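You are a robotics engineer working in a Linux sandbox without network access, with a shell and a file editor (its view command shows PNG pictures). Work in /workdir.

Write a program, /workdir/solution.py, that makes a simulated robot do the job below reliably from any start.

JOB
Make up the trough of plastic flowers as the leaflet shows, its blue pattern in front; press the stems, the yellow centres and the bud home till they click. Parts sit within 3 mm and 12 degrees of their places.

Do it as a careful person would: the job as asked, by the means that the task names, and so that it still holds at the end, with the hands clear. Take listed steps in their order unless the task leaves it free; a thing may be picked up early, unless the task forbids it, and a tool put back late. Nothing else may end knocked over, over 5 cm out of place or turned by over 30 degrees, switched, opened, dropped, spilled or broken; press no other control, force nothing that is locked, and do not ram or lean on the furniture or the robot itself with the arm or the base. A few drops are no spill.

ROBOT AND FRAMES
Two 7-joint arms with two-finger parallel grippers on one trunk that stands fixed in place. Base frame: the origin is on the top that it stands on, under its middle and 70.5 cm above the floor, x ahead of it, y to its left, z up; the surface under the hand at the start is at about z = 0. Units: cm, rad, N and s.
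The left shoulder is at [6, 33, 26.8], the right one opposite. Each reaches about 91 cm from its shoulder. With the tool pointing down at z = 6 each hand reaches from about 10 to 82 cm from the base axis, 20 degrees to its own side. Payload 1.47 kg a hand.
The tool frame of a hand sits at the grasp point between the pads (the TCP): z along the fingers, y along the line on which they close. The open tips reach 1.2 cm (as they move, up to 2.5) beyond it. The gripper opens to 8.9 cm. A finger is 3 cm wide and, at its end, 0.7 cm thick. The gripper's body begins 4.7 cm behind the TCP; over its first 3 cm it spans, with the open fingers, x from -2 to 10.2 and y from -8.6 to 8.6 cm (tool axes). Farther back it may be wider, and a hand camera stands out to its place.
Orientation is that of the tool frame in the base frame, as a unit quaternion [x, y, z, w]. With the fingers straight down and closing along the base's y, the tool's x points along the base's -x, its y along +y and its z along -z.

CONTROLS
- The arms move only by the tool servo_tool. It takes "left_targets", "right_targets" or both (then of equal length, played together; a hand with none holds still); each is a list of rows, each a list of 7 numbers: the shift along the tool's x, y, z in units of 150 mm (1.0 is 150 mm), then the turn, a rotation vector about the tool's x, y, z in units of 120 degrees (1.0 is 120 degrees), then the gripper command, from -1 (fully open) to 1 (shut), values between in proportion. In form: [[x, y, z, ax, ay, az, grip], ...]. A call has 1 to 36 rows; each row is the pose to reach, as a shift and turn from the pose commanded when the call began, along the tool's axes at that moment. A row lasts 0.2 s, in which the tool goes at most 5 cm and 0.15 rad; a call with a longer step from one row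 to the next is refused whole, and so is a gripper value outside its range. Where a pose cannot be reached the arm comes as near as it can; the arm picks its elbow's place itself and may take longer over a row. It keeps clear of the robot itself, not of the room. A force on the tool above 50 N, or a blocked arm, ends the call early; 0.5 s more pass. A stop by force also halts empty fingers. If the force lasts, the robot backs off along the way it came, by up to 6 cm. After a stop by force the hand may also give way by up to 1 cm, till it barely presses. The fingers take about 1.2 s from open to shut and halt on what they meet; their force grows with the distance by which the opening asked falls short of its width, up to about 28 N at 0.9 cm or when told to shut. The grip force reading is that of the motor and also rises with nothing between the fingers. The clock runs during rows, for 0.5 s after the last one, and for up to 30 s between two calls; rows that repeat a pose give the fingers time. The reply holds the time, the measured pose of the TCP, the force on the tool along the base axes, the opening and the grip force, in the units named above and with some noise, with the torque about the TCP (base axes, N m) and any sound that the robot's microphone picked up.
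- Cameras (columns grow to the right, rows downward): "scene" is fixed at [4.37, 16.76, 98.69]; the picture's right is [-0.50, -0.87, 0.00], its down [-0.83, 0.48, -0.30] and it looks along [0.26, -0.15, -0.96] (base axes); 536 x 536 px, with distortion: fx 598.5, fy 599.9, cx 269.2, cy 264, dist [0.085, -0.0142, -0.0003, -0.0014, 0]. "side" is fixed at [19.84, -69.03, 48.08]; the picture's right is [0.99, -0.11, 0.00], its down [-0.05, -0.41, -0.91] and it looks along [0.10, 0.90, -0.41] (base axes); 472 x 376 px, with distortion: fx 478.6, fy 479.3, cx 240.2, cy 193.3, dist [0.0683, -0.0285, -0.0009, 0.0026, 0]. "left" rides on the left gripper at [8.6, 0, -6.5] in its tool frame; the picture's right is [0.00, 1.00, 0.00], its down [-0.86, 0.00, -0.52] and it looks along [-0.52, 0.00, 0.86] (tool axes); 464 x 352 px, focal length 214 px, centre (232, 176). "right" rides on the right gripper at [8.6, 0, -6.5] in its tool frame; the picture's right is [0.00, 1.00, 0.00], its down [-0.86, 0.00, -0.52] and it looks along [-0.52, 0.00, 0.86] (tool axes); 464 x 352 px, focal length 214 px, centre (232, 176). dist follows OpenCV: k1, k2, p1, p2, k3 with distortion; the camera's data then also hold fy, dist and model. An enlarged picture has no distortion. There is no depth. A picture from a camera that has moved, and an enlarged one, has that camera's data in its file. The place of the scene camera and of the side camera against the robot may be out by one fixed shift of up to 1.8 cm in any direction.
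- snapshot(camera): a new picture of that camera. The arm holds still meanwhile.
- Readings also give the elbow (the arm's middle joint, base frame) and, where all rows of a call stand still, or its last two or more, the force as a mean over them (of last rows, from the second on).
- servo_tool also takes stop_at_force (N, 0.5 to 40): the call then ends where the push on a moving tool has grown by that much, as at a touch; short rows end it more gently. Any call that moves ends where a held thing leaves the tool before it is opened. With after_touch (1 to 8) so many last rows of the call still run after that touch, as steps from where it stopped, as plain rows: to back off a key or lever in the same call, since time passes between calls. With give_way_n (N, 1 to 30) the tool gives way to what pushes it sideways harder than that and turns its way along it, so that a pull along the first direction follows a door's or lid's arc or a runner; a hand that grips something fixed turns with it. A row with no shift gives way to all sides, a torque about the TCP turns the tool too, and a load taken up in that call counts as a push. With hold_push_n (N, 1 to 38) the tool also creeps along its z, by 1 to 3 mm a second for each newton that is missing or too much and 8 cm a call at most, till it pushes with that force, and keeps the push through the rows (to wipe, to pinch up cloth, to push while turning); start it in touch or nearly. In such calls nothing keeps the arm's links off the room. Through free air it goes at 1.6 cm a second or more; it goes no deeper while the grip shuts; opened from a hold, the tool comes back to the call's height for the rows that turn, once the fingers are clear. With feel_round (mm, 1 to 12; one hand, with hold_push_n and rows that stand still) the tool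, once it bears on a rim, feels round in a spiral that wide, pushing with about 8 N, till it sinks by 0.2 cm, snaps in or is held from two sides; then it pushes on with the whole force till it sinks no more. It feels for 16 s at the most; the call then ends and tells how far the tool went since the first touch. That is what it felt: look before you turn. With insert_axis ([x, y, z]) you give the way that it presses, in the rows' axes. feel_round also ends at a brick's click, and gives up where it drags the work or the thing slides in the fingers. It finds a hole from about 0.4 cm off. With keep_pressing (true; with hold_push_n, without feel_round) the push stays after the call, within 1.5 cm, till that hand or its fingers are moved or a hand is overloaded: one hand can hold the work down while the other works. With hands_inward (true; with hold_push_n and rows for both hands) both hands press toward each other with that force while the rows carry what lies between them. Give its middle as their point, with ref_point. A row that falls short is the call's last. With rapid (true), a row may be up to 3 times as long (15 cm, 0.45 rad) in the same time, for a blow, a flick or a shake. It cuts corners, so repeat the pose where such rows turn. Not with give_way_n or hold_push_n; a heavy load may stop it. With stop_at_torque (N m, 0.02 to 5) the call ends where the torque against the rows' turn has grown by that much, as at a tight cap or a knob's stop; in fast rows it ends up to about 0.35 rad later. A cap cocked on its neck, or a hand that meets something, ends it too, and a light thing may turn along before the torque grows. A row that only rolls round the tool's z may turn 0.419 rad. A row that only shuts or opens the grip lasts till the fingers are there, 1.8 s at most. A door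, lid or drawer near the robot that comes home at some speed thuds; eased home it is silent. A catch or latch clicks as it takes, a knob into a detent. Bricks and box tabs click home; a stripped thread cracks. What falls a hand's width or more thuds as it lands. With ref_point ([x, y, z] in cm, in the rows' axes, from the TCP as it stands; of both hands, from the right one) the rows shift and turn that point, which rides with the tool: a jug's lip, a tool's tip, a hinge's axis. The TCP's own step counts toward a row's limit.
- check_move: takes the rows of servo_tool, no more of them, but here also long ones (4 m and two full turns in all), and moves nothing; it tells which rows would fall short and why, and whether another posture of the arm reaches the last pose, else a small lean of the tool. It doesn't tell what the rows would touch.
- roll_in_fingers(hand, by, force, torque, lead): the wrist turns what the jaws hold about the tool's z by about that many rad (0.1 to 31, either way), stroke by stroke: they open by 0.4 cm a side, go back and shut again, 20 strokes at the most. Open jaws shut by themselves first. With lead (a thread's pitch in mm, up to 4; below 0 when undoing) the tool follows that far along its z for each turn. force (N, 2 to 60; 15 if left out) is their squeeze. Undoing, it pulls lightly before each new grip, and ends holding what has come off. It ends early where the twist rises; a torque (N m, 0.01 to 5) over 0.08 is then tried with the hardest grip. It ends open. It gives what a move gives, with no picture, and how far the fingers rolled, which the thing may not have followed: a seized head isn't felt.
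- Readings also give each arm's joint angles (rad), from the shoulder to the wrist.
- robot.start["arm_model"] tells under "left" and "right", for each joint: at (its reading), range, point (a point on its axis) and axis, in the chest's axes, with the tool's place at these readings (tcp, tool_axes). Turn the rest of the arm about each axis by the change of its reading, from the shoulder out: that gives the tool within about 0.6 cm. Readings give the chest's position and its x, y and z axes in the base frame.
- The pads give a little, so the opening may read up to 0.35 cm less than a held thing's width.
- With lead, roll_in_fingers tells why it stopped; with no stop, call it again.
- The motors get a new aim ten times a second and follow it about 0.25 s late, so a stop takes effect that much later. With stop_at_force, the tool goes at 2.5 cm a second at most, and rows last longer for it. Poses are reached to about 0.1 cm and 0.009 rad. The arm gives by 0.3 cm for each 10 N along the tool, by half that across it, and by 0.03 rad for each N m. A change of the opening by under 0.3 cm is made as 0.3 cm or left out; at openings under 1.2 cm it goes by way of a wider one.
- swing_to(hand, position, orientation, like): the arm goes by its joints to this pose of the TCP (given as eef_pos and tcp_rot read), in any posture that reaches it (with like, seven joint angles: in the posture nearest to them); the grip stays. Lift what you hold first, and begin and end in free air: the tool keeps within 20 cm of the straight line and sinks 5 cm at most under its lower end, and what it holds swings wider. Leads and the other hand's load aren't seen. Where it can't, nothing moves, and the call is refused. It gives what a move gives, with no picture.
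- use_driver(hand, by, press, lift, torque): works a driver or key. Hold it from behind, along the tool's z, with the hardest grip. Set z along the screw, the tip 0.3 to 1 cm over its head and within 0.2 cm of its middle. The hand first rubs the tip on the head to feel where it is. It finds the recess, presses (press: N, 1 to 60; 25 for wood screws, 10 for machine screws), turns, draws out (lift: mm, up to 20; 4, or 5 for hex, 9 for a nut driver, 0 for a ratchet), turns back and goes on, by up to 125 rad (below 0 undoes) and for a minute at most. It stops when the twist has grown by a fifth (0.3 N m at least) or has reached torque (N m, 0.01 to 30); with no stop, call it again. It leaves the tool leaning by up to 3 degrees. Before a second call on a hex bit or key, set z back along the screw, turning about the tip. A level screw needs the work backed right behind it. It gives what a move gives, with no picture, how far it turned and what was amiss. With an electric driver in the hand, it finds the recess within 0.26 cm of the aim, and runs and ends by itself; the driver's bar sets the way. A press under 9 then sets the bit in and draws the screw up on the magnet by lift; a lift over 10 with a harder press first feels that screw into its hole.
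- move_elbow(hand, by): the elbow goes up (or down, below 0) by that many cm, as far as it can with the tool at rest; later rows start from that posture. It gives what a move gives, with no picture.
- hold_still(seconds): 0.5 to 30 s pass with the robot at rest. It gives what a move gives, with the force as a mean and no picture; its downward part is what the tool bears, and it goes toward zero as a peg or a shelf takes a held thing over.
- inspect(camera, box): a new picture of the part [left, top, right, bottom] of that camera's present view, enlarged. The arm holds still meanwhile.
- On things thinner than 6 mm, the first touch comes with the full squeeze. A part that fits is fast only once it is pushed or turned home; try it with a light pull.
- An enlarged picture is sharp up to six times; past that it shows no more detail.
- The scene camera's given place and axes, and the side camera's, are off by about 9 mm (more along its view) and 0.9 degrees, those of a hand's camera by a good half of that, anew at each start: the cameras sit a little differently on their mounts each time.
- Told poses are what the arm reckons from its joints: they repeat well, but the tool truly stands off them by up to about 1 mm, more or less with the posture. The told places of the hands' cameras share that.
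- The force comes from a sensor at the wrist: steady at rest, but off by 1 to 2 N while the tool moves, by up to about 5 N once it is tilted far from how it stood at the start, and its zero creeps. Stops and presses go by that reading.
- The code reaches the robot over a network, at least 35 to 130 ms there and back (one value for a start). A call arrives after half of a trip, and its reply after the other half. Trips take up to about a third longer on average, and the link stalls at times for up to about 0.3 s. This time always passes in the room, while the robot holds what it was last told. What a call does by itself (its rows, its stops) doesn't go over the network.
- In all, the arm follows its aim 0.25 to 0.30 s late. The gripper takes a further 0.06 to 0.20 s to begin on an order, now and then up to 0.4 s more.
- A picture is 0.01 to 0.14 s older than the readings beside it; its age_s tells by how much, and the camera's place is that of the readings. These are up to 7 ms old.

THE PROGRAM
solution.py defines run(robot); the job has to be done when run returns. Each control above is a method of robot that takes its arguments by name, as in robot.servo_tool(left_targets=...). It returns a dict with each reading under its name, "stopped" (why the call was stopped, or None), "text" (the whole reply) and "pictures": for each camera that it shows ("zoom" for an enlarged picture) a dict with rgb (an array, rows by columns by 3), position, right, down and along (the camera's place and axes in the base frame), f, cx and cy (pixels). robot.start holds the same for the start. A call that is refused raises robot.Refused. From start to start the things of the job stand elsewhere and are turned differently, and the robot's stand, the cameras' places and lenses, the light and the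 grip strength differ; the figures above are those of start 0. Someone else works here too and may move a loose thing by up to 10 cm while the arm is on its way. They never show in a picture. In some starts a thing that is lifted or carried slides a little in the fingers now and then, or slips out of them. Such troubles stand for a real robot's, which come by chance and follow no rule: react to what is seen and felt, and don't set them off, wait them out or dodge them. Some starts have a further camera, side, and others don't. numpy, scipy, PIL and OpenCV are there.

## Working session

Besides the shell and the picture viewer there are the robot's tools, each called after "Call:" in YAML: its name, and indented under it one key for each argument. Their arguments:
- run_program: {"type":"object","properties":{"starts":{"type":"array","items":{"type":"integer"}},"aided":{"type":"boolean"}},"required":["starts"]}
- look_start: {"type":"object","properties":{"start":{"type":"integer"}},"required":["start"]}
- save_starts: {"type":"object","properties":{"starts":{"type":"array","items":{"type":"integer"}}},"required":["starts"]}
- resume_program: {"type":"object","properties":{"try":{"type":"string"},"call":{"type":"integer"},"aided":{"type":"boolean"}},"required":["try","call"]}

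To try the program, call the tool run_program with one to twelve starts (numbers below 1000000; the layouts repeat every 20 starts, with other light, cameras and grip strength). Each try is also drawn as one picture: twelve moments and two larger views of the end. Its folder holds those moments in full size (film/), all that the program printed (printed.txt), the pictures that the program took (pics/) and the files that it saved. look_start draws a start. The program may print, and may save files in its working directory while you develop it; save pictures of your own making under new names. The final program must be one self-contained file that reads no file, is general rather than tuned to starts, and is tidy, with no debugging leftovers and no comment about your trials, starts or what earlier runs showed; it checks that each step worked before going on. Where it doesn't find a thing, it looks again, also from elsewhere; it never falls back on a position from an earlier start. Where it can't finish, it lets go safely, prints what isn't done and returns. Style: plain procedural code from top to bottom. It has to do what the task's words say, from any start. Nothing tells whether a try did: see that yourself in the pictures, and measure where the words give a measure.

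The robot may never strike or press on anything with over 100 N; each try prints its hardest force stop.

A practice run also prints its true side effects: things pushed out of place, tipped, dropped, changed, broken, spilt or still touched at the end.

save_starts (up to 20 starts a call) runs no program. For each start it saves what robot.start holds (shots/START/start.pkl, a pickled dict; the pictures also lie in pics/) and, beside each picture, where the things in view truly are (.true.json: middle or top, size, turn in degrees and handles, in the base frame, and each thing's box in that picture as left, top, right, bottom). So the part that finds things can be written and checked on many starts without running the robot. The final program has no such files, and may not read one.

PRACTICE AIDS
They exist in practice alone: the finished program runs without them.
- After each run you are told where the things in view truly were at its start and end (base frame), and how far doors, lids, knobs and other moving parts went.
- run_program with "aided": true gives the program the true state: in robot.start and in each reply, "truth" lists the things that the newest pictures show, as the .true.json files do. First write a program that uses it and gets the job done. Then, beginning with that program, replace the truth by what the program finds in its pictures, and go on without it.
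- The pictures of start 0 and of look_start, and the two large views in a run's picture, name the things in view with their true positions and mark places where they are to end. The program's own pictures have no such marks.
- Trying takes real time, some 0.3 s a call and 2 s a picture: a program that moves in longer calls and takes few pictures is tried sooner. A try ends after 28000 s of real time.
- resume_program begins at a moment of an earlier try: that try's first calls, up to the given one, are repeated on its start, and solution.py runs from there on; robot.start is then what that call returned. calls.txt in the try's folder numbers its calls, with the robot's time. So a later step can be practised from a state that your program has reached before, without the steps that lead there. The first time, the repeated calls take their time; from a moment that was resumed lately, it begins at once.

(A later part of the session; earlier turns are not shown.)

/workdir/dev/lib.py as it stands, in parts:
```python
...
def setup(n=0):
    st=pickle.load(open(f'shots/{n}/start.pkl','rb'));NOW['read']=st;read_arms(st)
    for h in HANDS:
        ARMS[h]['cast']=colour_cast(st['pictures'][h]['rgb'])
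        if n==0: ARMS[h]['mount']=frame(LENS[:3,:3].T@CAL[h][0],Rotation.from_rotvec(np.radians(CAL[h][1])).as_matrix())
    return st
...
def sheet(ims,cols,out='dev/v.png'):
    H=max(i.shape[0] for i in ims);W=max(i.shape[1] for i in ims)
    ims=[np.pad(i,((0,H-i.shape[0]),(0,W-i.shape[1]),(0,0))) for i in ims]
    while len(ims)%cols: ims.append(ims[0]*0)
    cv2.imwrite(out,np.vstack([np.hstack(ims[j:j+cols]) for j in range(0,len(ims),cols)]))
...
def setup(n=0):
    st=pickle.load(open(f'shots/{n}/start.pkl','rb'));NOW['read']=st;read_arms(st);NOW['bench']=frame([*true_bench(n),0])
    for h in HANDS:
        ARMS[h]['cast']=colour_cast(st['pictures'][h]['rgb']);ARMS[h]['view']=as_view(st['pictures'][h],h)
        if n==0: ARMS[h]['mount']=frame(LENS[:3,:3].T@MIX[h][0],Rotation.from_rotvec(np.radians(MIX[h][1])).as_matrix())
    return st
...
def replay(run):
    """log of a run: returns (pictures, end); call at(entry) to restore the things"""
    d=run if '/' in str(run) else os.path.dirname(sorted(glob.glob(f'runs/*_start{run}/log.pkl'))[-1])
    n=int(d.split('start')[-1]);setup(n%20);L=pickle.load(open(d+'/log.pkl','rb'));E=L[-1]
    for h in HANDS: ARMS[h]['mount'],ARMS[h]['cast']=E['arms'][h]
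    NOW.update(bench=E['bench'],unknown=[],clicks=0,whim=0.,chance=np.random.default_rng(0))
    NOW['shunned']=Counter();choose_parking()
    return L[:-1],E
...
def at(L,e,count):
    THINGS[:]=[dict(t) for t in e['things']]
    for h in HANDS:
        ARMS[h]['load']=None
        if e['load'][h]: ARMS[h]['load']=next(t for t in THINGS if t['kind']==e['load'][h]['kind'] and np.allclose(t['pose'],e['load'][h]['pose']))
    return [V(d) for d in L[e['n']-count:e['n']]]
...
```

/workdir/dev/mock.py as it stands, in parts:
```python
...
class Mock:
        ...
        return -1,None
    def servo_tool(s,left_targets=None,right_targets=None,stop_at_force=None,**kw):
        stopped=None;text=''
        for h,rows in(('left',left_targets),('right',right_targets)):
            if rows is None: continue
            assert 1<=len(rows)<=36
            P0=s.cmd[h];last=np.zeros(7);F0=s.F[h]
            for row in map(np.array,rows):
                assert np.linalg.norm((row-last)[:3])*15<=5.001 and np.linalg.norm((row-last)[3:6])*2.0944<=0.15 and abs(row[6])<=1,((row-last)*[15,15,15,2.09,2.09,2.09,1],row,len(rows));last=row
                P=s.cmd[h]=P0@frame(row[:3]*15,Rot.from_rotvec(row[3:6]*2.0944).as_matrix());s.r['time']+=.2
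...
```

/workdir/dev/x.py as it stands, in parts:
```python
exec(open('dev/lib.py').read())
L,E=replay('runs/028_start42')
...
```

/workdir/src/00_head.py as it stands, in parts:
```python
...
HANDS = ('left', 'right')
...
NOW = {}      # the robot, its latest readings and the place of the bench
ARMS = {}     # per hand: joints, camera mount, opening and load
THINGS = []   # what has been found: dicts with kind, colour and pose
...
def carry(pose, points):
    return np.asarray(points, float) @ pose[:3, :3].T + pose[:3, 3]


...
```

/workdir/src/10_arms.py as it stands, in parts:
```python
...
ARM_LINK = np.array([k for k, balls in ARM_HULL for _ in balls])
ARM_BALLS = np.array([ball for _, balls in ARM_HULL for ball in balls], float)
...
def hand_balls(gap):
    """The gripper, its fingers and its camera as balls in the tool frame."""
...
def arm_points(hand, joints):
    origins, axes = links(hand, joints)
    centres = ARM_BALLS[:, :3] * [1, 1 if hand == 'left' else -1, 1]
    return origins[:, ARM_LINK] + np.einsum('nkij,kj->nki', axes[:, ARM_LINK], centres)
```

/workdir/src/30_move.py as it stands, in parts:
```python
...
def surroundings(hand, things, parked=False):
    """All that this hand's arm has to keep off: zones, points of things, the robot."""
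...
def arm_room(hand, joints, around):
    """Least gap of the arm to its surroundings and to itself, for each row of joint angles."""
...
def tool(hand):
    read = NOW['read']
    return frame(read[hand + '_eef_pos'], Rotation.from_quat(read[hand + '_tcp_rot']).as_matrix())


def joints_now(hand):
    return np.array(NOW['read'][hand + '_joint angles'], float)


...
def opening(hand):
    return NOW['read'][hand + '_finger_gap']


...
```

```bash
cd /workdir && for n in 60 61 62 63 64 65 66 67 68 69 70 71; do echo == $n; awk '/GRIP bud/{f=1} f' runs/030_start$n/notes.txt | cut -c1-135 | head -14; done
```

```text
== 60
2066 GRIP bud green right c2 lean 0 yaw 343 w1.96 gap 1.92 F27.8 [-1.   0.1  0.6] off [-0.   -0.06 -0.03] seat
2070 grasp-bud s0.81 [-0.01 -0.06 18.14] d [ 0.02 -0.04 -0.03] r [ 0.  0. -0.] gap 1.92
2070 grasp-bud s0.81 [-0.   -0.07 18.13] d [ 0.04 -0.04 -0.04] r [0. 0. 4.] gap 1.92
2088 holes-trough s0.97 [30.58  8.11  4.23] d [0.06 0.07 0.07] r [0. 0. 0.] 
2089 grasp-bud s0.71 [ 0.24 -0.03 18.15] d [0.25 0.03 0.01] r [-0.  1.  1.] gap 1.92
2089 grasp-bud s0.67 [ 0.26 -0.03 18.11] d [ 0.27  0.03 -0.03] r [-0.  1. -3.] gap 1.92
2102 thread (0, 0) left 2.40 entry 2.50 lean -1 yaw 300 off [0. 0.] [-1.1  0.   1.1]
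2107 thread (1, 0) left 2.40 entry 2.50 lean -1 yaw 300 off [-0.03  0.01] [-1.   0.1  0.9]
2112 thread (-1, 0) left 2.38 entry 2.50 lean -1 yaw 300 off [0.03 0.06] [-1.1  0.2  1. ]
2118 thread (0, 1) left 2.37 entry 2.50 lean -1 yaw 300 off [-0.05  0.05] [-0.9 -0.1  1. ]
2122 thread (0, -1) left 2.37 entry 2.50 lean -1 yaw 300 off [-0.03  0.02] [-1.   0.   0.9]
2130 thread (1, 1) left 0.01 entry 2.50 lean -1 yaw 300 off [ 0.06 -0.01] [-1.1  0.1  2.1]
2143 touch 0.04 [-1.   0.3  1.2]
2146 ['heard: snap']
== 61
2806 GRIP bud green left c2 lean 0 yaw 324 w1.96 gap 1.92 F27.8 [-0.5 -1.   1. ] off [0.05 0.02 0.05] seat
2809 grasp-bud s0.86 [ 0.13 -0.01 18.25] d [0.06 0.01 0.01] r [-0.  0.  0.] gap 1.92
2809 grasp-bud s0.88 [ 0.1  -0.02 18.37] d [ 0.03 -0.    0.13] r [0. 0. 2.] gap 1.92
2824 holes-trough s1.15 [30.71 17.99  4.01] d [ 0.08  0.11 -0.11] r [0. 0. 0.] 
2826 grasp-bud s0.67 [ 0.85 -0.   18.23] d [ 0.72  0.01 -0.02] r [ 0.  2. -0.] gap 1.92
2826 grasp-bud s0.74 [-0.96 -0.15 18.53] d [-1.09 -0.14  0.28] r [ 1. -3. -3.] gap 1.92
2838 thread (0, 0) left 2.35 entry 2.50 lean 3 yaw 297 off [ 0.01 -0.01] [-0.5 -1.4  1.5]
2843 thread (1, 0) left 2.38 entry 2.50 lean 3 yaw 297 off [0.05 0.01] [-0.5 -1.2  1.5]
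2848 thread (-1, 0) left 2.37 entry 2.50 lean 3 yaw 297 off [ 0.03 -0.12] [-0.3 -1.2  1.1]
2852 thread (0, 1) left 2.36 entry 2.50 lean 3 yaw 297 off [ 0.01 -0.06] [-0.6 -1.3  1.3]
2857 thread (0, -1) left 2.36 entry 2.50 lean 3 yaw 297 off [ 0.04 -0.  ] [-0.2 -1.3  1. ]
2862 thread (1, 1) left 2.34 entry 2.50 lean 3 yaw 297 off [ 0.02 -0.01] [-0.3 -1.2  1.2]
2867 thread (-1, -1) left 2.38 entry 2.50 lean 3 yaw 297 off [ 0.05 -0.04] [-0.6 -1.4  1.2]
2872 thread (1, -1) left 2.34 entry 2.50 lean 3 yaw 297 off [ 0.01 -0.01] [-0.4 -1.3  1.5]
== 62
2154 GRIP bud green left c2 lean 0 yaw 210 w1.96 gap 1.92 F28.3 [-0.1 -0.2  0.6] off [ 0.   -0.06 -0.02] seat
2158 grasp-bud s0.79 [ 0.09 -0.   18.07] d [ 0.02  0.01 -0.11] r [-0.  0. -0.] gap 1.92
2158 grasp-bud s0.80 [ 0.08 -0.   18.1 ] d [-0.    0.01 -0.08] r [-0.  0. -8.] gap 1.92
2176 holes-trough s1.06 [30.36 17.89  4.11] d [-0.1  -0.16 -0.  ] r [ 0.  0. -0.] 
2177 grasp-bud s0.70 [ 0.11  0.05 18.09] d [0.02 0.05 0.02] r [-0.  0.  2.] gap 1.92
2177 grasp-bud s0.70 [ 0.07  0.03 18.05] d [-0.02  0.03 -0.02] r [-0. -0.  5.] gap 1.92
2192 thread (0, 0) left 0.02 entry 2.50 lean 0 yaw 302 off [-0.05  0.05] [-0.1 -0.4  3.3]
2206 touch 0.13 [-0.3 -0.1  1.2]
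2208 ['heard: snap']
2208 push 3 True [-1.4 -0.2 13. ] [ 0.05 -0.02 -0.17]
2237 END swings 104
== 63
2128 GRIP bud green left c2 lean -1 yaw 207 w1.96 gap 1.9 F27.8 [-0.3  1.   1. ] off [-0.   -0.07  0.02] seat
2131 grasp-bud s0.79 [ 0.12 -0.01 18.2 ] d [ 0.06  0.06 -0.02] r [-0.  0.  1.] gap 1.9
2131 grasp-bud s0.80 [ 0.09 -0.01 18.25] d [0.04 0.05 0.04] r [-0.  0.  5.] gap 1.9
2148 holes-trough s0.37 [30.52 13.21  4.15] d [0.05 0.3  0.02] r [0. 0. 0.] 
2150 grasp-bud s0.72 [ 0.58  0.   18.18] d [ 0.47  0.02 -0.02] r [-0.  2. -1.] gap 1.9
2150 grasp-bud s0.75 [ 0.65  0.   18.24] d [0.53 0.01 0.04] r [-0.  2. -0.] gap 1.9
2162 thread (0, 0) left 2.41 entry 2.50 lean -2 yaw 300 off [ 0.06 -0.07] [-0.4  0.8  1.5]
2167 thread (1, 0) left 2.39 entry 2.50 lean -2 yaw 300 off [ 0.01 -0.11] [-0.3  0.9  1.7]
2172 thread (-1, 0) left 2.39 entry 2.50 lean -2 yaw 300 off [ 0.05 -0.02] [-0.6  0.8  1.6]
2176 thread (0, 1) left 2.40 entry 2.50 lean -2 yaw 300 off [-0.01 -0.11] [-0.3  0.8  1.5]
2181 thread (0, -1) left 2.40 entry 2.50 lean -2 yaw 300 off [ 0.04 -0.07] [-0.5  0.8  1.5]
2186 thread (1, 1) left 2.39 entry 2.50 lean -2 yaw 300 off [ 0.05 -0.07] [-0.3  1.2  1.8]
2190 thread (-1, -1) left 2.39 entry 2.50 lean -2 yaw 300 off [ 0.05 -0.04] [-0.2  0.9  1.9]
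2195 thread (1, -1) left 2.35 entry 2.50 lean -2 yaw 300 off [ 0.02 -0.03] [-0.6  0.4  1.6]
== 64
3197 GRIP bud green left c1 lean 0 yaw 211 w1.96 gap 1.92 F27.9 [-0.8  0.1  0.8] off [-0.   -0.07 -0.03] seat
3201 grasp-bud s0.78 [-0.05 -0.02 18.13] d [ 0.01  0.04 -0.04] r [-0.  0.  1.] gap 1.92
3201 grasp-bud s0.77 [-0.04 -0.02 18.11] d [ 0.02  0.04 -0.06] r [-0.  0.  1.] gap 1.92
3217 holes-trough s1.88 [25.46 23.01  4.06] d [-0.08  0.08 -0.07] r [ 0.  0. -0.] 
3218 grasp-bud s0.78 [-0.06 -0.02 18.12] d [-0.01 -0.   -0.01] r [ 0. -0. -0.] gap 1.92
3218 grasp-bud s0.79 [-0.07 -0.02 18.21] d [-0.02 -0.    0.08] r [0. 0. 2.] gap 1.92
3232 thread (0, 0) left 0.18 entry 2.50 lean 0 yaw 195 off [ 0.09 -0.04] [-1.6  0.7  6. ]
3245 touch 0.25 [-0.8 -0.4  1.1]
3246 ['heard: snap']
3246 push 2 True [-1.2 -0.2  8.4] [ 0.03 -0.03 -0.15]
3270 END swings 137
== 65
2445 GRIP bud green left c3 lean 0 yaw 191 w1.96 gap 1.94 F27.5 [ 0.5 -0.6 -0.8] off [-0.02  0.04  0.03] seat
2449 grasp-bud s0.80 [ 0.05  0.04 18.21] d [ 0.07 -0.08 -0.02] r [ 0.  0. -0.] gap 1.94
2449 grasp-bud s0.80 [ 0.02  0.05 18.28] d [ 0.04 -0.07  0.05] r [ 0.  0. -1.] gap 1.94
2470 holes-trough s0.08 [25.47  7.91  4.2 ] d [-0.02 -0.16 -0.  ] r [ 0.  0. -0.] 
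2471 grasp-bud s0.75 [ 0.12  0.08 18.21] d [ 0.08  0.04 -0.  ] r [-0.  0.  0.] gap 1.94
2471 grasp-bud s0.75 [-0.59  0.01 18.29] d [-0.63 -0.03  0.08] r [ 0. -2.  2.] gap 1.94
2486 thread (0, 0) left 0.04 entry 2.50 lean 0 yaw 301 off [ 0.01 -0.02] [ 0.  -0.2  3.2]
2502 touch 0.07 [ 0.2 -0.8 -0.3]
2504 ['heard: snap']
2504 push 2 True [-0.8 -0.8  6.3] [-0.03  0.   -0.13]
2534 END swings 74
== 66
2318 GRIP bud green right c2 lean 0 yaw 130 w1.96 gap 1.93 F27.7 [-0.6  1.4  2.4] off [ 0.03 -0.02  0.  ] seat
2322 grasp-bud s0.78 [ 0.02  0.1  18.16] d [-0.01  0.01 -0.04] r [-0. -0. -0.] gap 1.93
2322 grasp-bud s0.79 [-0.01  0.11 18.27] d [-0.04  0.02  0.07] r [-0.  0.  3.] gap 1.93
2338 holes-trough s0.37 [30.45 17.98  4.18] d [ 0.08 -0.01  0.  ] r [0. 0. 0.] 
2339 grasp-bud s0.82 [-0.02  0.09 18.19] d [-0.04 -0.02  0.02] r [ 0. -0. -1.] gap 1.93
2339 grasp-bud s0.83 [-0.06  0.09 18.36] d [-0.08 -0.01  0.19] r [0. 0. 7.] gap 1.93
2354 thread (0, 0) left 0.05 entry 2.50 lean 0 yaw 119 off [-0.03  0.07] [-0.6  1.3  4.7]
2370 touch 0.08 [-0.6  1.5  2.8]
2372 ['heard: snap']
2372 push 2 True [-1.4  0.6  8.5] [ 0.01 -0.02 -0.1 ]
2380 END swings 77
== 67
2245 GRIP bud green left c2 lean 0 yaw 4 w1.96 gap 1.93 F28.4 [ 0.2 -0.3 -0.1] off [-0.02  0.06 -0.03] seat
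2249 grasp-bud s0.87 [ 0.09  0.02 18.14] d [ 0.12  0.04 -0.03] r [-0.  0. -1.] gap 1.93
2249 grasp-bud s0.89 [ 0.05  0.02 18.33] d [0.08 0.03 0.16] r [-0.  1. -2.] gap 1.93
2265 holes-trough s1.16 [30.52 12.99  4.26] d [0.05 0.01 0.09] r [0. 0. 0.] 
2266 grasp-bud s0.78 [ 0.37  0.1  18.2 ] d [0.27 0.08 0.06] r [-0.  1.  1.] gap 1.93
2266 grasp-bud s0.77 [ 0.45  0.09 18.28] d [0.36 0.07 0.14] r [-0.  1.  3.] gap 1.93
2279 thread (0, 0) left 2.38 entry 2.50 lean -1 yaw 300 off [ 0.   -0.03] [ 0.5 -0.7  0.4]
2283 thread (1, 0) left 2.38 entry 2.50 lean -1 yaw 300 off [ 0.14 -0.04] [ 0.2 -0.6  0.4]
2288 thread (-1, 0) left 2.35 entry 2.50 lean -1 yaw 300 off [ 0.02 -0.13] [ 0.1 -0.4  0. ]
2293 thread (0, 1) left 2.37 entry 2.50 lean -1 yaw 300 off [-0.   -0.08] [ 0.4 -0.6  0.1]
2298 thread (0, -1) left 2.37 entry 2.50 lean -1 yaw 300 off [ 0.12 -0.1 ] [ 0.3 -0.3  0.1]
2303 thread (1, 1) left 2.35 entry 2.50 lean -1 yaw 300 off [ 0.05 -0.07] [ 0.4 -0.6  0.2]
2308 thread (-1, -1) left 2.36 entry 2.50 lean -1 yaw 300 off [ 0.1  -0.07] [ 0.5 -0.5  0.1]
2313 thread (1, -1) left 2.32 entry 2.50 lean -1 yaw 300 off [ 0.05 -0.07] [ 0.  -0.5  0.2]
== 68
2133 GRIP bud green left c4 lean 0 yaw 224 w1.96 gap 1.91 F27.4 [-0.1  0.2  0.7] off [-0.02 -0.    0.04] seat
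2137 grasp-bud s0.81 [ 0.09 -0.02 18.23] d [ 0.02 -0.01 -0.  ] r [ 0.  0. -1.] gap 1.91
2137 grasp-bud s0.79 [ 0.1  -0.02 18.22] d [ 0.04 -0.01 -0.01] r [ 0.  0. -2.] gap 1.91
2153 holes-trough s0.87 [30.41 13.04  4.18] d [-0.2   0.05 -0.05] r [ 0.  0. -0.] 
2154 grasp-bud s0.67 [-1.14 -1.02 18.07] d [-1.22 -0.99 -0.16] r [ 3. -4.  6.] gap 1.91
2154 grasp-bud s0.62 [-3.34 -1.   17.9 ] d [-3.42 -0.98 -0.33] r [  1. -12.  23.] gap 1.91
2167 thread (0, 0) left 2.37 entry 2.50 lean 4 yaw 305 off [-0.03  0.03] [-0.2  0.   1.5]
2172 thread (1, 0) left 2.37 entry 2.50 lean 4 yaw 305 off [ 0.03 -0.04] [-0.2  0.2  1.6]
2176 thread (-1, 0) left 2.38 entry 2.50 lean 4 yaw 305 off [ 0.08 -0.05] [-0.2  0.2  1.2]
2181 thread (0, 1) left 2.36 entry 2.50 lean 4 yaw 305 off [ 0.01 -0.03] [-0.1  0.1  1. ]
2186 thread (0, -1) left 2.37 entry 2.50 lean 4 yaw 305 off [ 0.01 -0.02] [-0.1 -0.2  1.2]
2190 thread (1, 1) left 2.37 entry 2.50 lean 4 yaw 305 off [ 0.03 -0.08] [-0.4 -0.2  1. ]
2195 thread (-1, -1) left 2.38 entry 2.50 lean 4 yaw 305 off [ 0.03 -0.06] [-0.1  0.3  0.9]
2202 thread (1, -1) left -0.01 entry 2.50 lean 4 yaw 305 off [ 0.05 -0.09] [-0.5  0.1  3.3]
== 69
2744 GRIP bud green left c1 lean 0 yaw 309 w1.96 gap 1.92 F27.7 [-1.6  1.   1. ] off [0.05 0.01 0.02] seat
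2747 grasp-bud s0.87 [ 0.03  0.14 18.22] d [0.08 0.03 0.  ] r [-0.  0. -1.] gap 1.92
2747 grasp-bud s0.88 [-0.02  0.13 18.39] d [0.04 0.02 0.17] r [-0.  1. -4.] gap 1.92
2768 holes-trough s0.42 [30.5   8.01  4.15] d [ 0.07 -0.09  0.02] r [0. 0. 0.] 
2769 grasp-bud s0.82 [ 0.    0.11 18.21] d [-0.03 -0.02 -0.01] r [ 0. -0.  2.] gap 1.92
2769 grasp-bud s0.84 [-0.02  0.11 18.29] d [-0.05 -0.03  0.07] r [0. 0. 4.] gap 1.92
2780 thread (0, 0) left 2.51 entry 2.50 lean 0 yaw 106 off [-0.03 -0.11] [-1.6  1.4  1.4]
2785 thread (1, 0) left 2.50 entry 2.50 lean 0 yaw 106 off [ 0.   -0.08] [-1.6  1.2  0.9]
2790 thread (-1, 0) left 2.51 entry 2.50 lean 0 yaw 106 off [-0.01 -0.07] [-1.3  0.9  1.5]
2795 thread (0, 1) left 2.51 entry 2.50 lean 0 yaw 106 off [-0.01 -0.11] [-1.6  0.9  1.5]
2799 thread (0, -1) left 2.49 entry 2.50 lean 0 yaw 106 off [ 0.06 -0.04] [-1.4  0.4  1.3]
2804 thread (1, 1) left 2.49 entry 2.50 lean 0 yaw 106 off [ 0.09 -0.05] [-1.5  0.8  1.5]
2809 thread (-1, -1) left 2.51 entry 2.50 lean 0 yaw 106 off [ 0.06 -0.07] [-1.4  0.7  1.5]
2814 thread (1, -1) left 2.51 entry 2.50 lean 0 yaw 106 off [-0.02 -0.06] [-1.1  0.9  1.5]
== 70
2406 GRIP bud green right c3 lean 0 yaw 39 w1.96 gap 1.9 F27.8 [-0.4 -1.   0.1] off [0.01 0.01 0.02] seat
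2410 grasp-bud s0.81 [ 0.02 -0.18 18.25] d [ 0.05 -0.07  0.03] r [ 0.  0. -0.] gap 1.9
2410 grasp-bud s0.82 [ 0.04 -0.18 18.27] d [ 0.06 -0.07  0.05] r [ 0.  0. -3.] gap 1.9
2428 holes-trough s1.58 [30.19 12.87  3.91] d [-0.21 -0.2  -0.16] r [ 0.  0. -0.] 
2430 grasp-bud s0.77 [-0.88 -0.13 18.3 ] d [-0.91  0.04  0.05] r [-0. -3. -1.] gap 1.9
2430 grasp-bud s0.78 [-1.34 -0.07 18.33] d [-1.36  0.11  0.08] r [-0. -5. -4.] gap 1.9
2443 thread (0, 0) left 2.55 entry 2.50 lean 3 yaw 299 off [-0.    0.06] [-0.4 -0.7  0.5]
2448 thread (1, 0) left 2.56 entry 2.50 lean 3 yaw 299 off [-0.03  0.07] [-0.5 -0.6  0.6]
2452 thread (-1, 0) left 2.55 entry 2.50 lean 3 yaw 299 off [0.02 0.09] [-0.5 -0.6  0.8]
2458 thread (0, 1) left 2.53 entry 2.50 lean 3 yaw 299 off [0.   0.07] [-0.3 -0.8  0.6]
2463 thread (0, -1) left 2.53 entry 2.50 lean 3 yaw 299 off [0.02 0.08] [-0.5 -0.6  0.5]
2468 thread (1, 1) left 2.54 entry 2.50 lean 3 yaw 299 off [0.01 0.07] [-0.5 -0.8  0.6]
2473 thread (-1, -1) left 2.54 entry 2.50 lean 3 yaw 299 off [ 0.01 -0.  ] [-0.4 -0.6  0.7]
2478 thread (1, -1) left 2.53 entry 2.50 lean 3 yaw 299 off [-0.01  0.04] [-0.4 -0.9  1.1]
== 71
1930 GRIP bud green right c2 lean 0 yaw 312 w1.96 gap 1.92 F28.1 [-0.1 -1.8  1. ] off [-0.07 -0.08  0.07] seat
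1934 grasp-bud s0.81 [ 0.   -0.02 18.33] d [ 0.1  -0.04  0.06] r [ 0.  0. -1.] gap 1.92
1934 grasp-bud s0.81 [-0.03 -0.02 18.47] d [ 0.07 -0.04  0.2 ] r [ 0.  0. -1.] gap 1.92
1949 holes-trough s0.33 [30.54  8.13  4.18] d [-0.03  0.18  0.03] r [0. 0. 0.] 
1950 grasp-bud s0.62 [-0.59 -0.1  18.38] d [-0.59 -0.08  0.06] r [ 0. -2.  0.] gap 1.92
1950 grasp-bud s0.66 [-0.7  -0.1  18.55] d [-0.7  -0.08  0.22] r [ 0. -2. -0.] gap 1.92
1962 thread (0, 0) left 2.35 entry 2.50 lean 2 yaw 300 off [0.01 0.  ] [-0.3 -1.9  1.1]
1967 thread (1, 0) left 2.33 entry 2.50 lean 2 yaw 300 off [-0.01  0.06] [-0.6 -1.5  1.3]
1972 thread (-1, 0) left 2.34 entry 2.50 lean 2 yaw 300 off [-0.01  0.05] [-0.2 -1.9  1.4]
1977 thread (0, 1) left 2.32 entry 2.50 lean 2 yaw 300 off [-0.04  0.07] [ 0.  -2.1  0.8]
1982 thread (0, -1) left 2.33 entry 2.50 lean 2 yaw 300 off [-0.03  0.09] [-0.7 -2.1  1.1]
1986 thread (1, 1) left 2.33 entry 2.50 lean 2 yaw 300 off [-0.02  0.05] [-0.9 -1.6  1.1]
1991 thread (-1, -1) left 2.32 entry 2.50 lean 2 yaw 300 off [0.01 0.09] [-0.1 -1.5  1.1]
1996 thread (1, -1) left 2.33 entry 2.50 lean 2 yaw 300 off [0.04 0.08] [ 0.1 -1.9  1.1]
```

```bash
cd /workdir && for d in runs/030_*; do echo $d $(stat -c %y $d/log.pkl | cut -c12-19); done; python - <<'EOF'
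exec(open('dev/lib.py').read())
L,E=replay('runs/030_start61');print(L[-3]['truth'][:2] if L[-3]['truth'] else None, [len(d['truth'] or []) for d in L[::20]]);print(set(t['name'] for d in L for t in d['truth'] or []))
import glob
ims=[]
for n in (61,63,68,70,71,69):
    f=sorted(glob.glob(f'runs/030_start{n}/n_*grasp-bud*'));ims+=[cv2.imread(f[0]),cv2.imread(f[1])]
sheet(ims[:8]+ims[10:],4)
EOF
```

```text
runs/030_start60 10:04:38
runs/030_start61 10:20:36
runs/030_start62 10:04:17
runs/030_start63 10:20:12
runs/030_start64 10:24:43
runs/030_start65 10:08:52
runs/030_start66 10:08:14
runs/030_start67 10:14:48
runs/030_start68 10:05:15
runs/030_start69 10:42:27
runs/030_start70 10:44:18
runs/030_start71 10:01:40
[{'name': 'white flower trough', 'centre': [30.5, 18.0, 4.2], 'size': [21.5, 8.2, 6.8], 'yaw': -90.0, 'tilt': 0, 'foot_top_z': [0.8, 7.6]}, {'name': 'leaf pair', 'centre': [30.6, 18.0, 9.4], 'size': [7.2, 2.3, 1.7], 'yaw': 156.0, 'tilt': 0, 'foot_top_z': [8.5, 10.2]}] [16, 16, 16, 16, 16, 16, 16, 16, 16, 16, 16, 16, 16, 16]
{'green calyx', 'small pink petal cup', 'short green stem', 'long green stem', 'small orange petal cup', 'white flower trough', 'large pink petal cup', 'large red petal cup', 'small red petal cup', 'yellow flower centre', 'leaf pair', 'large orange petal cup'}
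```

View /workdir/dev/v.png

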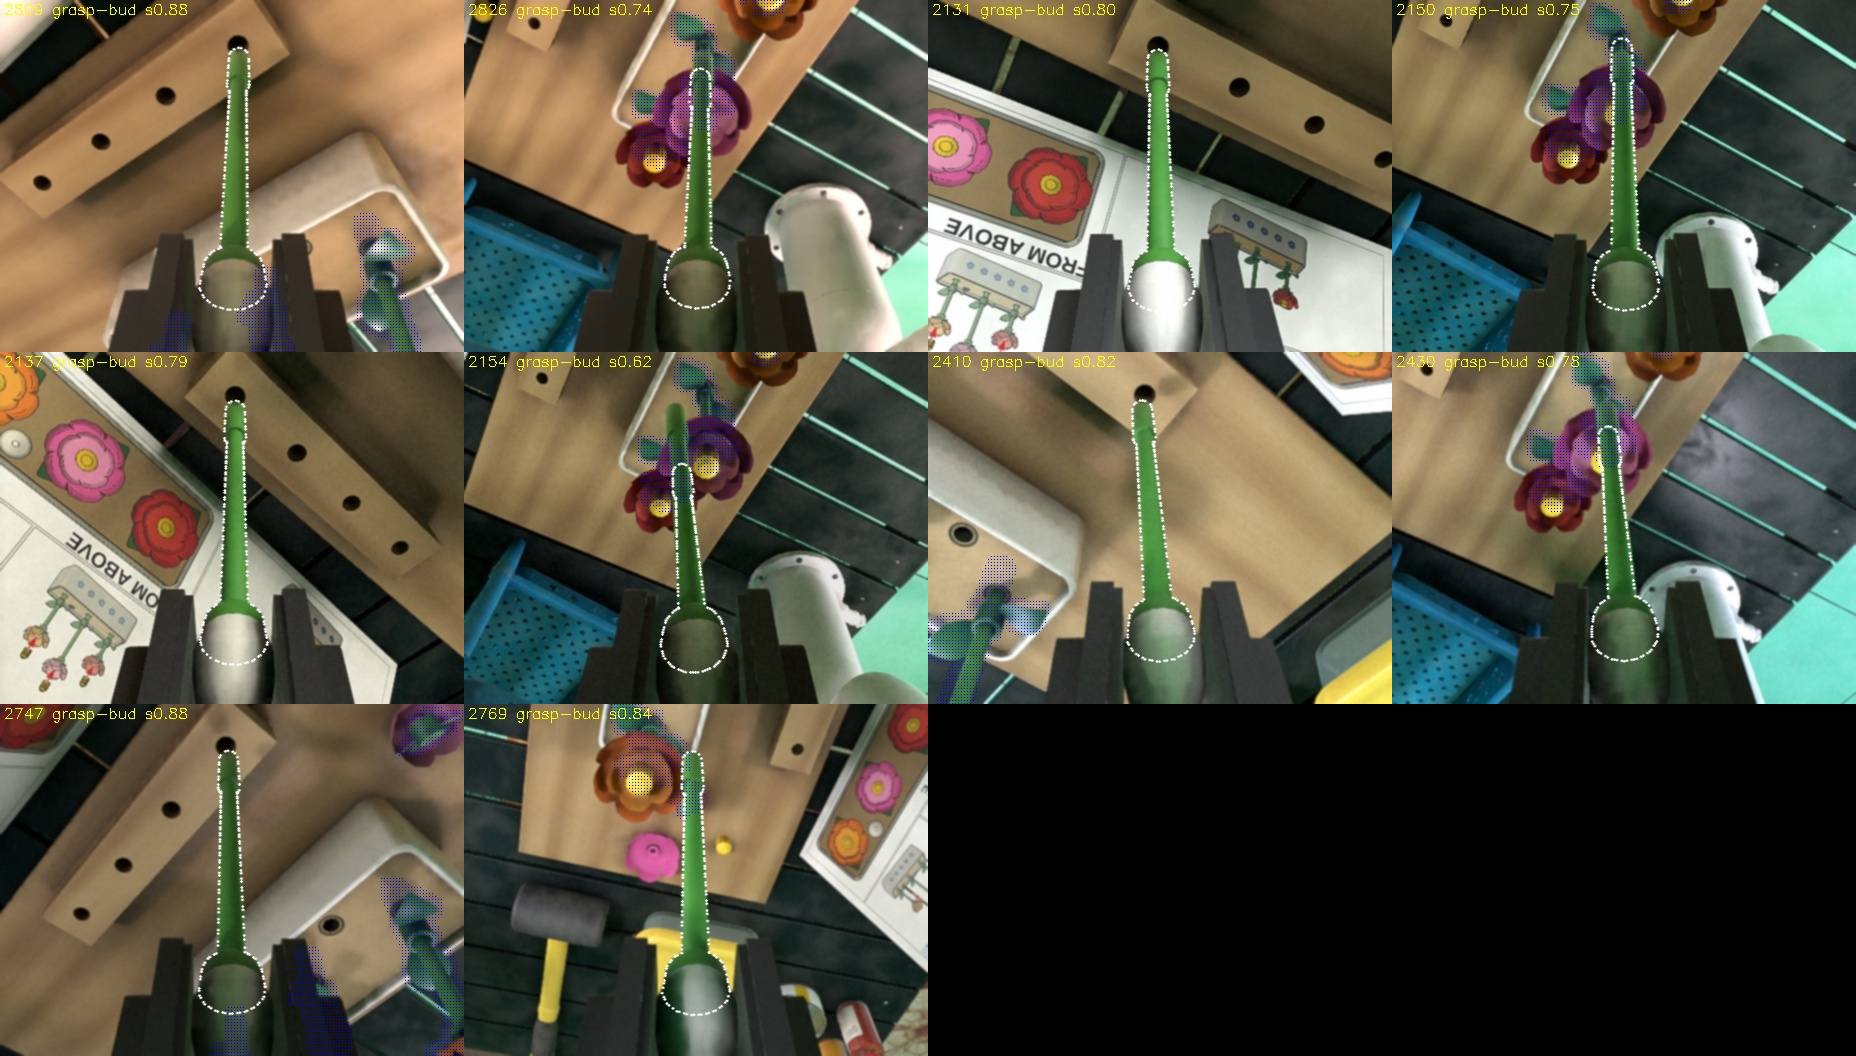

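```bash
cd /workdir && cat >> dev/lib.py <<'EOF'
def calls(E,t0,t1): return [c for c in E['calls'] if t0<=c[2]['time']<=t1]
def things_at(E,t):
    e=[v for v in E['views'] if v['time']<=t][-1];at(None,e,0) if 0 else None
    THINGS[:]=[dict(x) for x in e['things']]
    for h in HANDS: ARMS[h]['load']=None
def tru(L,t,name=''):
    d=[d for d in L if d['read']['time']<=t and d.get('truth')][-1]
    return d['read']['time'],[(x['name'],x['centre'],x['yaw'],x['tilt']) for x in d['truth'] if name in x['name']]
EOF
python - <<'EOF'
exec(open('dev/lib.py').read())
for n in range(60,72):
    L,E=replay(f'runs/030_start{n}')
    for c,a,r in E['calls']:
        if 'leant' in r['text'] or "robot's body" in r['text'] or 'other arm' in r['text']:
            NOW['read']=r;h='left' if 'left_targets' in a or a.get('hand')=='left' else 'right';q=joints_now(h);things_at(E,r['time'])
            P=arm_points(h,q)[0];ar=surroundings(h,[])
            zs=[]
            for k,(inward,half) in enumerate(ar['zones']):
                g=np.linalg.norm(np.maximum(abs(carry(inward,P))-half,0),axis=1)-ARM_BALLS[:,3];j=g.argmin()
                if g[j]<5: zs.append(f'z{k} {g[j]:.1f} ball{j} L{ARM_LINK[j]} {P[j].round(0)}')
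            R=ar['robot'];g=cdist(P,R[:,:3])-R[:,3]-ARM_BALLS[:,3,None];g[ARM_LINK<3]=99;i,j=np.unravel_index(g.argmin(),g.shape)
            b=hand_balls(opening(h));hb=carry(tool(h),b[:,:3]);gh=cdist(hb,R[:,:3])-R[:,3]-b[:,3,None];u,v=np.unravel_index(gh.argmin(),gh.shape)
            print(n,round(r['time']),h,'LEANT' if 'leant' in r['text'] else 'BODY',[l for l in r['text'].split('\n') if 'leant' in l],q.round(2),tool(h)[:3,3],'room',arm_room(h,q,ar).round(1),zs,f'robot {g[i,j]:.1f} ball{i} {P[i].round(0)} {R[j].round(0)} hand {gh[u,v]:.1f} {R[v].round(0)}','bench',E['bench'][:2,3].round(1))
EOF
```

```text
62 1271 left LEANT ['the left forearm leant on something, up to 55 N'] [-0.94  0.59  1.59  1.87 -0.39  2.09 -2.82] [35.27 24.82 26.86] room [0.9] ['z0 0.9 ball13 L3 [23. 47. 48.]'] robot 22.8 ball13 [23. 47. 48.] [ 6. 33. 21.  6.] hand 22.0 [ 6. 33. 21.  6.] bench [30.3 18. ]Traceback (most recent call last):
  File "<stdin>", line 6, in <module>
  File "<string>", line 72, in things_at
IndexError: list index out of range
```

```bash
cd /workdir && sed -i "s/e=\[v for v in E\['views'\] if v\['time'\]<=t\]\[-1\];.*/e=([v for v in E['views'] if v['time']<=t] or E['views'][:1])[-1]/" dev/lib.py && cat > dev/c1.py <<'EOF'
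exec(open('dev/lib.py').read())
for run in sys.argv[1:]:
    L,E=replay(run);n=run[-3:]
    for c,a,r in E['calls']:
        if 'leant' in r['text'] or "robot's body" in r['text'] or 'other arm' in r['text']:
            NOW['read']=r;h='left' if 'left_targets' in a or a.get('hand')=='left' else 'right';q=joints_now(h);things_at(E,r['time'])
            P=arm_points(h,q)[0];ar=surroundings(h,[])
            zs=[]
            for k,(inward,half) in enumerate(ar['zones']):
                g=np.linalg.norm(np.maximum(abs(carry(inward,P))-half,0),axis=1)-ARM_BALLS[:,3];j=g.argmin()
                if g[j]<5: zs.append(f'z{k} {g[j]:.1f} ball{j} L{ARM_LINK[j]} {P[j].round(0)}')
            R=ar['robot'];g=cdist(P,R[:,:3])-R[:,3]-ARM_BALLS[:,3,None];g[ARM_LINK<3]=99;i,j=np.unravel_index(g.argmin(),g.shape)
            b=hand_balls(opening(h));hb=carry(tool(h),b[:,:3]);gh=cdist(hb,R[:,:3])-R[:,3]-b[:,3,None];u,v=np.unravel_index(gh.argmin(),gh.shape)
            print(n,round(r['time']),h,'LEANT' if 'leant' in r['text'] else 'BODY',[l[9:] for l in r['text'].split('\n') if 'leant' in l],q.round(2),tool(h)[:3,3],'room',arm_room(h,q,ar).round(1),zs,f'robot {g[i,j]:.1f} ball{i} {P[i].round(0)} {R[j].round(0)} hand {gh[u,v]:.1f} {b[u].round(1)} {R[v].round(0)}','bench',E['bench'][:2,3].round(1))
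EOF
python dev/c1.py runs/030_start*; python - <<'EOF'
exec(open('dev/lib.py').read())
for k,(l,b) in enumerate(zip(ARM_LINK,ARM_BALLS)): print(k,l,b.round(1),end='; ')
st=setup(2);print();print([ (k,v) for k,v in st['arm_model']['left'].items()])
EOF
```

```text
t62 1271 left LEANT ['forearm leant on something, up to 55 N'] [-0.94  0.59  1.59  1.87 -0.39  2.09 -2.82] [35.27 24.82 26.86] room [0.9] ['z0 0.9 ball13 L3 [23. 47. 48.]'] robot 22.8 ball13 [23. 47. 48.] [ 6. 33. 21.  6.] hand 22.0 [ 1.2 -1.4  2.1  0.4] [ 6. 33. 21.  6.] bench [30.3 18. ]
t64 141 left BODY [] [ 1.23 -0.68 -0.59  2.73  2.77 -1.16 -2.6 ] [18.45 30.41 17.64] room [2.2] [] robot 8.4 ball33 [20. 29. 33.] [ 6. 33. 21.  6.] hand 3.1 [-4.2  0.  -9.   2.3] [ 6. 33. 21.  6.] bench [25.4 23. ]
t64 142 left BODY [] [ 1.23 -0.68 -0.59  2.73  2.77 -1.16 -2.6 ] [18.48 30.42 17.67] room [2.2] [] robot 8.4 ball33 [20. 29. 33.] [ 6. 33. 21.  6.] hand 3.2 [-4.2  0.  -9.   2.3] [ 6. 33. 21.  6.] bench [25.4 23. ]
t64 143 left BODY [] [ 1.23 -0.68 -0.59  2.73  2.77 -1.16 -2.6 ] [18.48 30.42 17.67] room [2.2] [] robot 8.4 ball33 [20. 29. 33.] [ 6. 33. 21.  6.] hand 3.2 [-4.2  0.  -9.   2.3] [ 6. 33. 21.  6.] bench [25.4 23. ]
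t64 174 left BODY [] [ 1.23 -0.68 -0.59  2.73  2.77 -1.16 -2.6 ] [18.48 30.42 17.67] room [2.2] [] robot 8.4 ball33 [20. 29. 33.] [ 6. 33. 21.  6.] hand 3.2 [-4.2  0.  -9.   2.3] [ 6. 33. 21.  6.] bench [25.4 23. ]
t64 175 left BODY [] [ 1.23 -0.68 -0.59  2.73  2.77 -1.16 -2.6 ] [18.48 30.42 17.67] room [2.2] [] robot 8.4 ball33 [20. 29. 33.] [ 6. 33. 21.  6.] hand 3.2 [-4.2  0.  -9.   2.3] [ 6. 33. 21.  6.] bench [25.4 23. ]
t64 176 left BODY [] [ 1.23 -0.68 -0.59  2.73  2.77 -1.16 -2.6 ] [18.48 30.42 17.67] room [2.2] [] robot 8.4 ball33 [20. 29. 33.] [ 6. 33. 21.  6.] hand 3.2 [-4.2  0.  -9.   2.3] [ 6. 33. 21.  6.] bench [25.4 23. ]
t64 329 left BODY [] [ 1.24 -0.68 -0.59  2.74  2.77 -1.13 -2.58] [18.2  30.13 17.08] room [2.] [] robot 7.9 ball33 [20. 29. 33.] [ 6. 33. 21.  6.] hand 2.6 [-4.2  0.  -9.   2.3] [ 6. 33. 21.  6.] bench [25.4 23. ]
t64 330 left BODY [] [ 1.24 -0.68 -0.59  2.74  2.77 -1.13 -2.58] [18.23 30.12 17.09] room [2.] [] robot 7.8 ball33 [20. 29. 33.] [ 6. 33. 21.  6.] hand 2.6 [-4.2  0.  -9.   2.3] [ 6. 33. 21.  6.] bench [25.4 23. ]
t64 330 left BODY [] [ 1.24 -0.68 -0.59  2.74  2.77 -1.13 -2.58] [18.23 30.12 17.08] room [2.] [] robot 7.9 ball33 [20. 29. 33.] [ 6. 33. 21.  6.] hand 2.6 [-4.2  0.  -9.   2.3] [ 6. 33. 21.  6.] bench [25.4 23. ]
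t64 595 left BODY [] [ 1.21 -0.69 -0.58  2.73  2.78 -1.15 -2.56] [18.31 30.34 17.5 ] room [2.] [] robot 8.2 ball33 [20. 30. 33.] [ 6. 33. 21.  6.] hand 2.8 [-4.2  0.  -9.   2.3] [ 6. 33. 21.  6.] bench [25.4 23. ]
t64 596 left BODY [] [ 1.21 -0.7  -0.58  2.74  2.78 -1.15 -2.56] [18.2  30.3  17.47] room [1.9] [] robot 8.1 ball33 [20. 30. 33.] [ 6. 33. 21.  6.] hand 2.8 [-4.2  0.  -9.   2.3] [ 6. 33. 21.  6.] bench [25.4 23. ]
t64 597 left BODY [] [ 1.21 -0.7  -0.58  2.74  2.78 -1.15 -2.56] [18.22 30.3  17.48] room [1.9] [] robot 8.1 ball33 [20. 30. 33.] [ 6. 33. 21.  6.] hand 2.8 [-4.2  0.  -9.   2.3] [ 6. 33. 21.  6.] bench [25.4 23. ]
t64 654 left LEANT ['forearm leant on something, up to 43 N'] [ 1.67 -0.53 -1.66  2.72  2.54 -0.9  -0.03] [17.28 36.73  6.03] room [1.7] ['z0 1.7 ball13 L3 [13. 53. 49.]'] robot 7.1 ball33 [23. 37. 21.] [ 6. 33. 21.  6.] hand 1.8 [ 1.2 -1.5  2.1  0.4] [ 6. 33.  4.  7.] bench [25.4 23. ]
t64 655 left LEANT ['forearm leant on something, up to 8 N'] [ 1.6  -0.53 -1.6   2.72  2.57 -0.93 -0.05] [17.21 36.7   7.01] room [2.2] ['z0 2.2 ball13 L3 [12. 53. 49.]'] robot 7.1 ball33 [23. 37. 22.] [ 6. 33. 21.  6.] hand 1.9 [ 1.2 -1.5  2.1  0.4] [ 6. 33.  4.  7.] bench [25.4 23. ]
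t64 780 left LEANT ['forearm leant on something, up to 6 N'] [ 1.18 -0.95 -0.84  2.76  2.06 -1.01 -0.18] [32.92 38.49 16.44] room [2.] ['z0 2.0 ball16 L3 [12. 52. 49.]'] robot 11.3 ball22 [15. 34. 41.] [ 6. 33. 21.  6.] hand 12.3 [  0.   -1.5 -13.    4. ] [ 6. 33. 21.  6.] bench [25.4 23. ]
t64 781 left LEANT ['forearm leant on something, up to 6 N'] [ 0.95 -0.76 -0.75  2.73  2.28 -0.82 -0.35] [32.01 38.29 15.8 ] room [4.] [] robot 12.6 ball33 [26. 38. 30.] [ 6. 33. 21.  6.] hand 11.6 [  0.   -1.5 -13.    4. ] [ 6. 33. 21.  6.] bench [25.4 23. ]
t64 797 left LEANT ['forearm leant on something, up to 21 N'] [ 1.24 -0.54 -1.44  2.81  2.57 -0.73 -0.22] [17.6  36.13  4.89] room [1.6] ['z0 1.6 ball17 L3 [18. 47. 45.]'] robot 5.1 ball33 [21. 39. 20.] [ 6. 33. 21.  6.] hand 1.3 [ 0.6 -4.  -3.5  1.3] [ 6. 33.  8.  7.] bench [25.4 23. ]
t64 799 left LEANT ['forearm leant on something, up to 57 N'] [ 1.22 -0.54 -1.39  2.81  2.58 -0.74 -0.21] [17.91 35.99  5.44] room [2.4] ['z0 2.4 ball17 L3 [18. 47. 46.]'] robot 5.2 ball33 [21. 39. 21.] [ 6. 33. 21.  6.] hand 1.6 [ 0.6 -4.  -3.5  1.3] [ 6. 33.  8.  7.] bench [25.4 23. ]
t69 3145 left LEANT ['upper arm leant on something, up to 15 N'] [-1.1  -0.17  0.28  1.45 -0.09  2.85 -1.53] [15.81 43.77 53.9 ] room [4.] [] robot 24.3 ball13 [ 3. 36. 57.] [ 6. 33. 21.  6.] hand 27.2 [ 1.2 -1.4  2.1  0.4] [ 6. 33. 21.  6.] bench [30.5  8. ]
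t69 3151 left LEANT ['upper arm leant on something, up to 23 N'] [-0.38 -0.66  0.74  2.24  0.63  1.7  -2.52] [27.22  9.29 29.39] room [4.] [] robot 24.0 ball13 [-5. 29. 55.] [ 6. 33. 21.  6.] hand 23.2 [ 0.2  4.8 -4.5  1.3] [ 6. 33. 21.  6.] bench [30.5  8. ]
t70 1151 left BODY [] [ 1.5   0.56 -1.53  2.65 -2.82 -0.94  2.24] [17.22 35.27  9.23] room [2.1] ['z0 3.6 ball27 L4 [34. 34. 29.]', 'z7 2.1 ball12 L2 [12. 13. 48.]'] robot 7.5 ball33 [24. 31. 23.] [ 6. 33. 21.  6.] hand 1.4 [-1.2  1.5  2.1  0.4] [ 6. 33.  8.  7.] bench [30.5 13.2]
0 1 [0.  0.  0.  5.5]; 1 1 [ 0.  -4.   0.   5.5]; 2 1 [ 0.  -8.   0.   5.5]; 3 1 [ 0.  -8.   4.5  5.5]; 4 1 [ 0.  -8.   9.   5.5]; 5 1 [ 0.  -4.  11.   5.5]; 6 1 [ 0.   0.  13.   5.5]; 7 1 [ 0.   0.  16.5  5.5]; 8 1 [ 0.   0.  20.   5.5]; 9 2 [-5.2  0.  -9.   5.5]; 10 2 [-4.1 -2.5 -6.5  5.5]; 11 2 [-3.  -5.  -4.   5.5]; 12 2 [ 0.  -6.   0.   5.5]; 13 3 [0. 6. 0. 6.]; 14 3 [-3.9  4.5  1.5  6. ]; 15 3 [-7.8  3.   3.   6. ]; 16 3 [-7.8  2.   7.3  6. ]; 17 3 [-7.8  1.  11.7  6. ]; 18 3 [-7.8  0.  16.   6. ]; 19 4 [  0.    0.  -18.    4.8]; 20 4 [  0.    2.7 -15.    4.8]; 21 4 [  0.    5.3 -12.    4.8]; 22 4 [ 0.   8.  -9.   4.8]; 23 4 [ 0.   8.  -4.5  4.8]; 24 4 [0.  8.  0.  4.8]; 25 4 [0.  4.7 0.  4.8]; 26 4 [0.  1.3 0.  4.8]; 27 4 [ 0.  -2.   0.   4.8]; 28 5 [0.  0.  0.  5.3]; 29 5 [-3.8  0.   0.   5.3]; 30 5 [-7.6  0.   0.   5.3]; 31 5 [-7.6  0.   4.   4.6]; 32 5 [-7.6  0.   6.5  4.6]; 33 5 [-7.6  0.   9.   4.6]; 
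[('at', [-0.61628, -0.63687, 0.34697, 2.16875, 0.20351, 1.5804, 2.81033]), ('range', [[-3.05433, 3.05433], [-2.02458, 2.05949], [-3.05433, 3.05433], [-0.05236, 3.15905], [-3.05433, 3.05433], [-1.65806, 3.10669], [-3.05433, 3.05433]]), ('point', [[6.0, 33.0, 0.0], [6.0, 33.0, 0.0], [-8.22, 22.93, 23.56], [-3.95, 23.77, 26.49], [28.88, 33.4, 34.42], [28.88, 33.4, 34.42], [36.06, 35.88, 24.72]]), ('axis', [[0.0, 0.0, -1.0], [-0.578, 0.816, 0.0], [0.4853, 0.3438, -0.8039], [-0.3205, 0.9254, 0.2022], [-0.9455, -0.3254, -0.0097], [-0.3254, 0.9456, 0.0002], [0.0001, -0.0002, 1.0]]), ('slides', [False, False, False, False, False, False, False]), ('tcp', [36.06, 35.88, 9.74]), ('tool_axes', [[-1.0, -0.0002, 0.0001], [-0.0002, 1.0, 0.0002], [-0.0001, 0.0002, -1.0]])]
```

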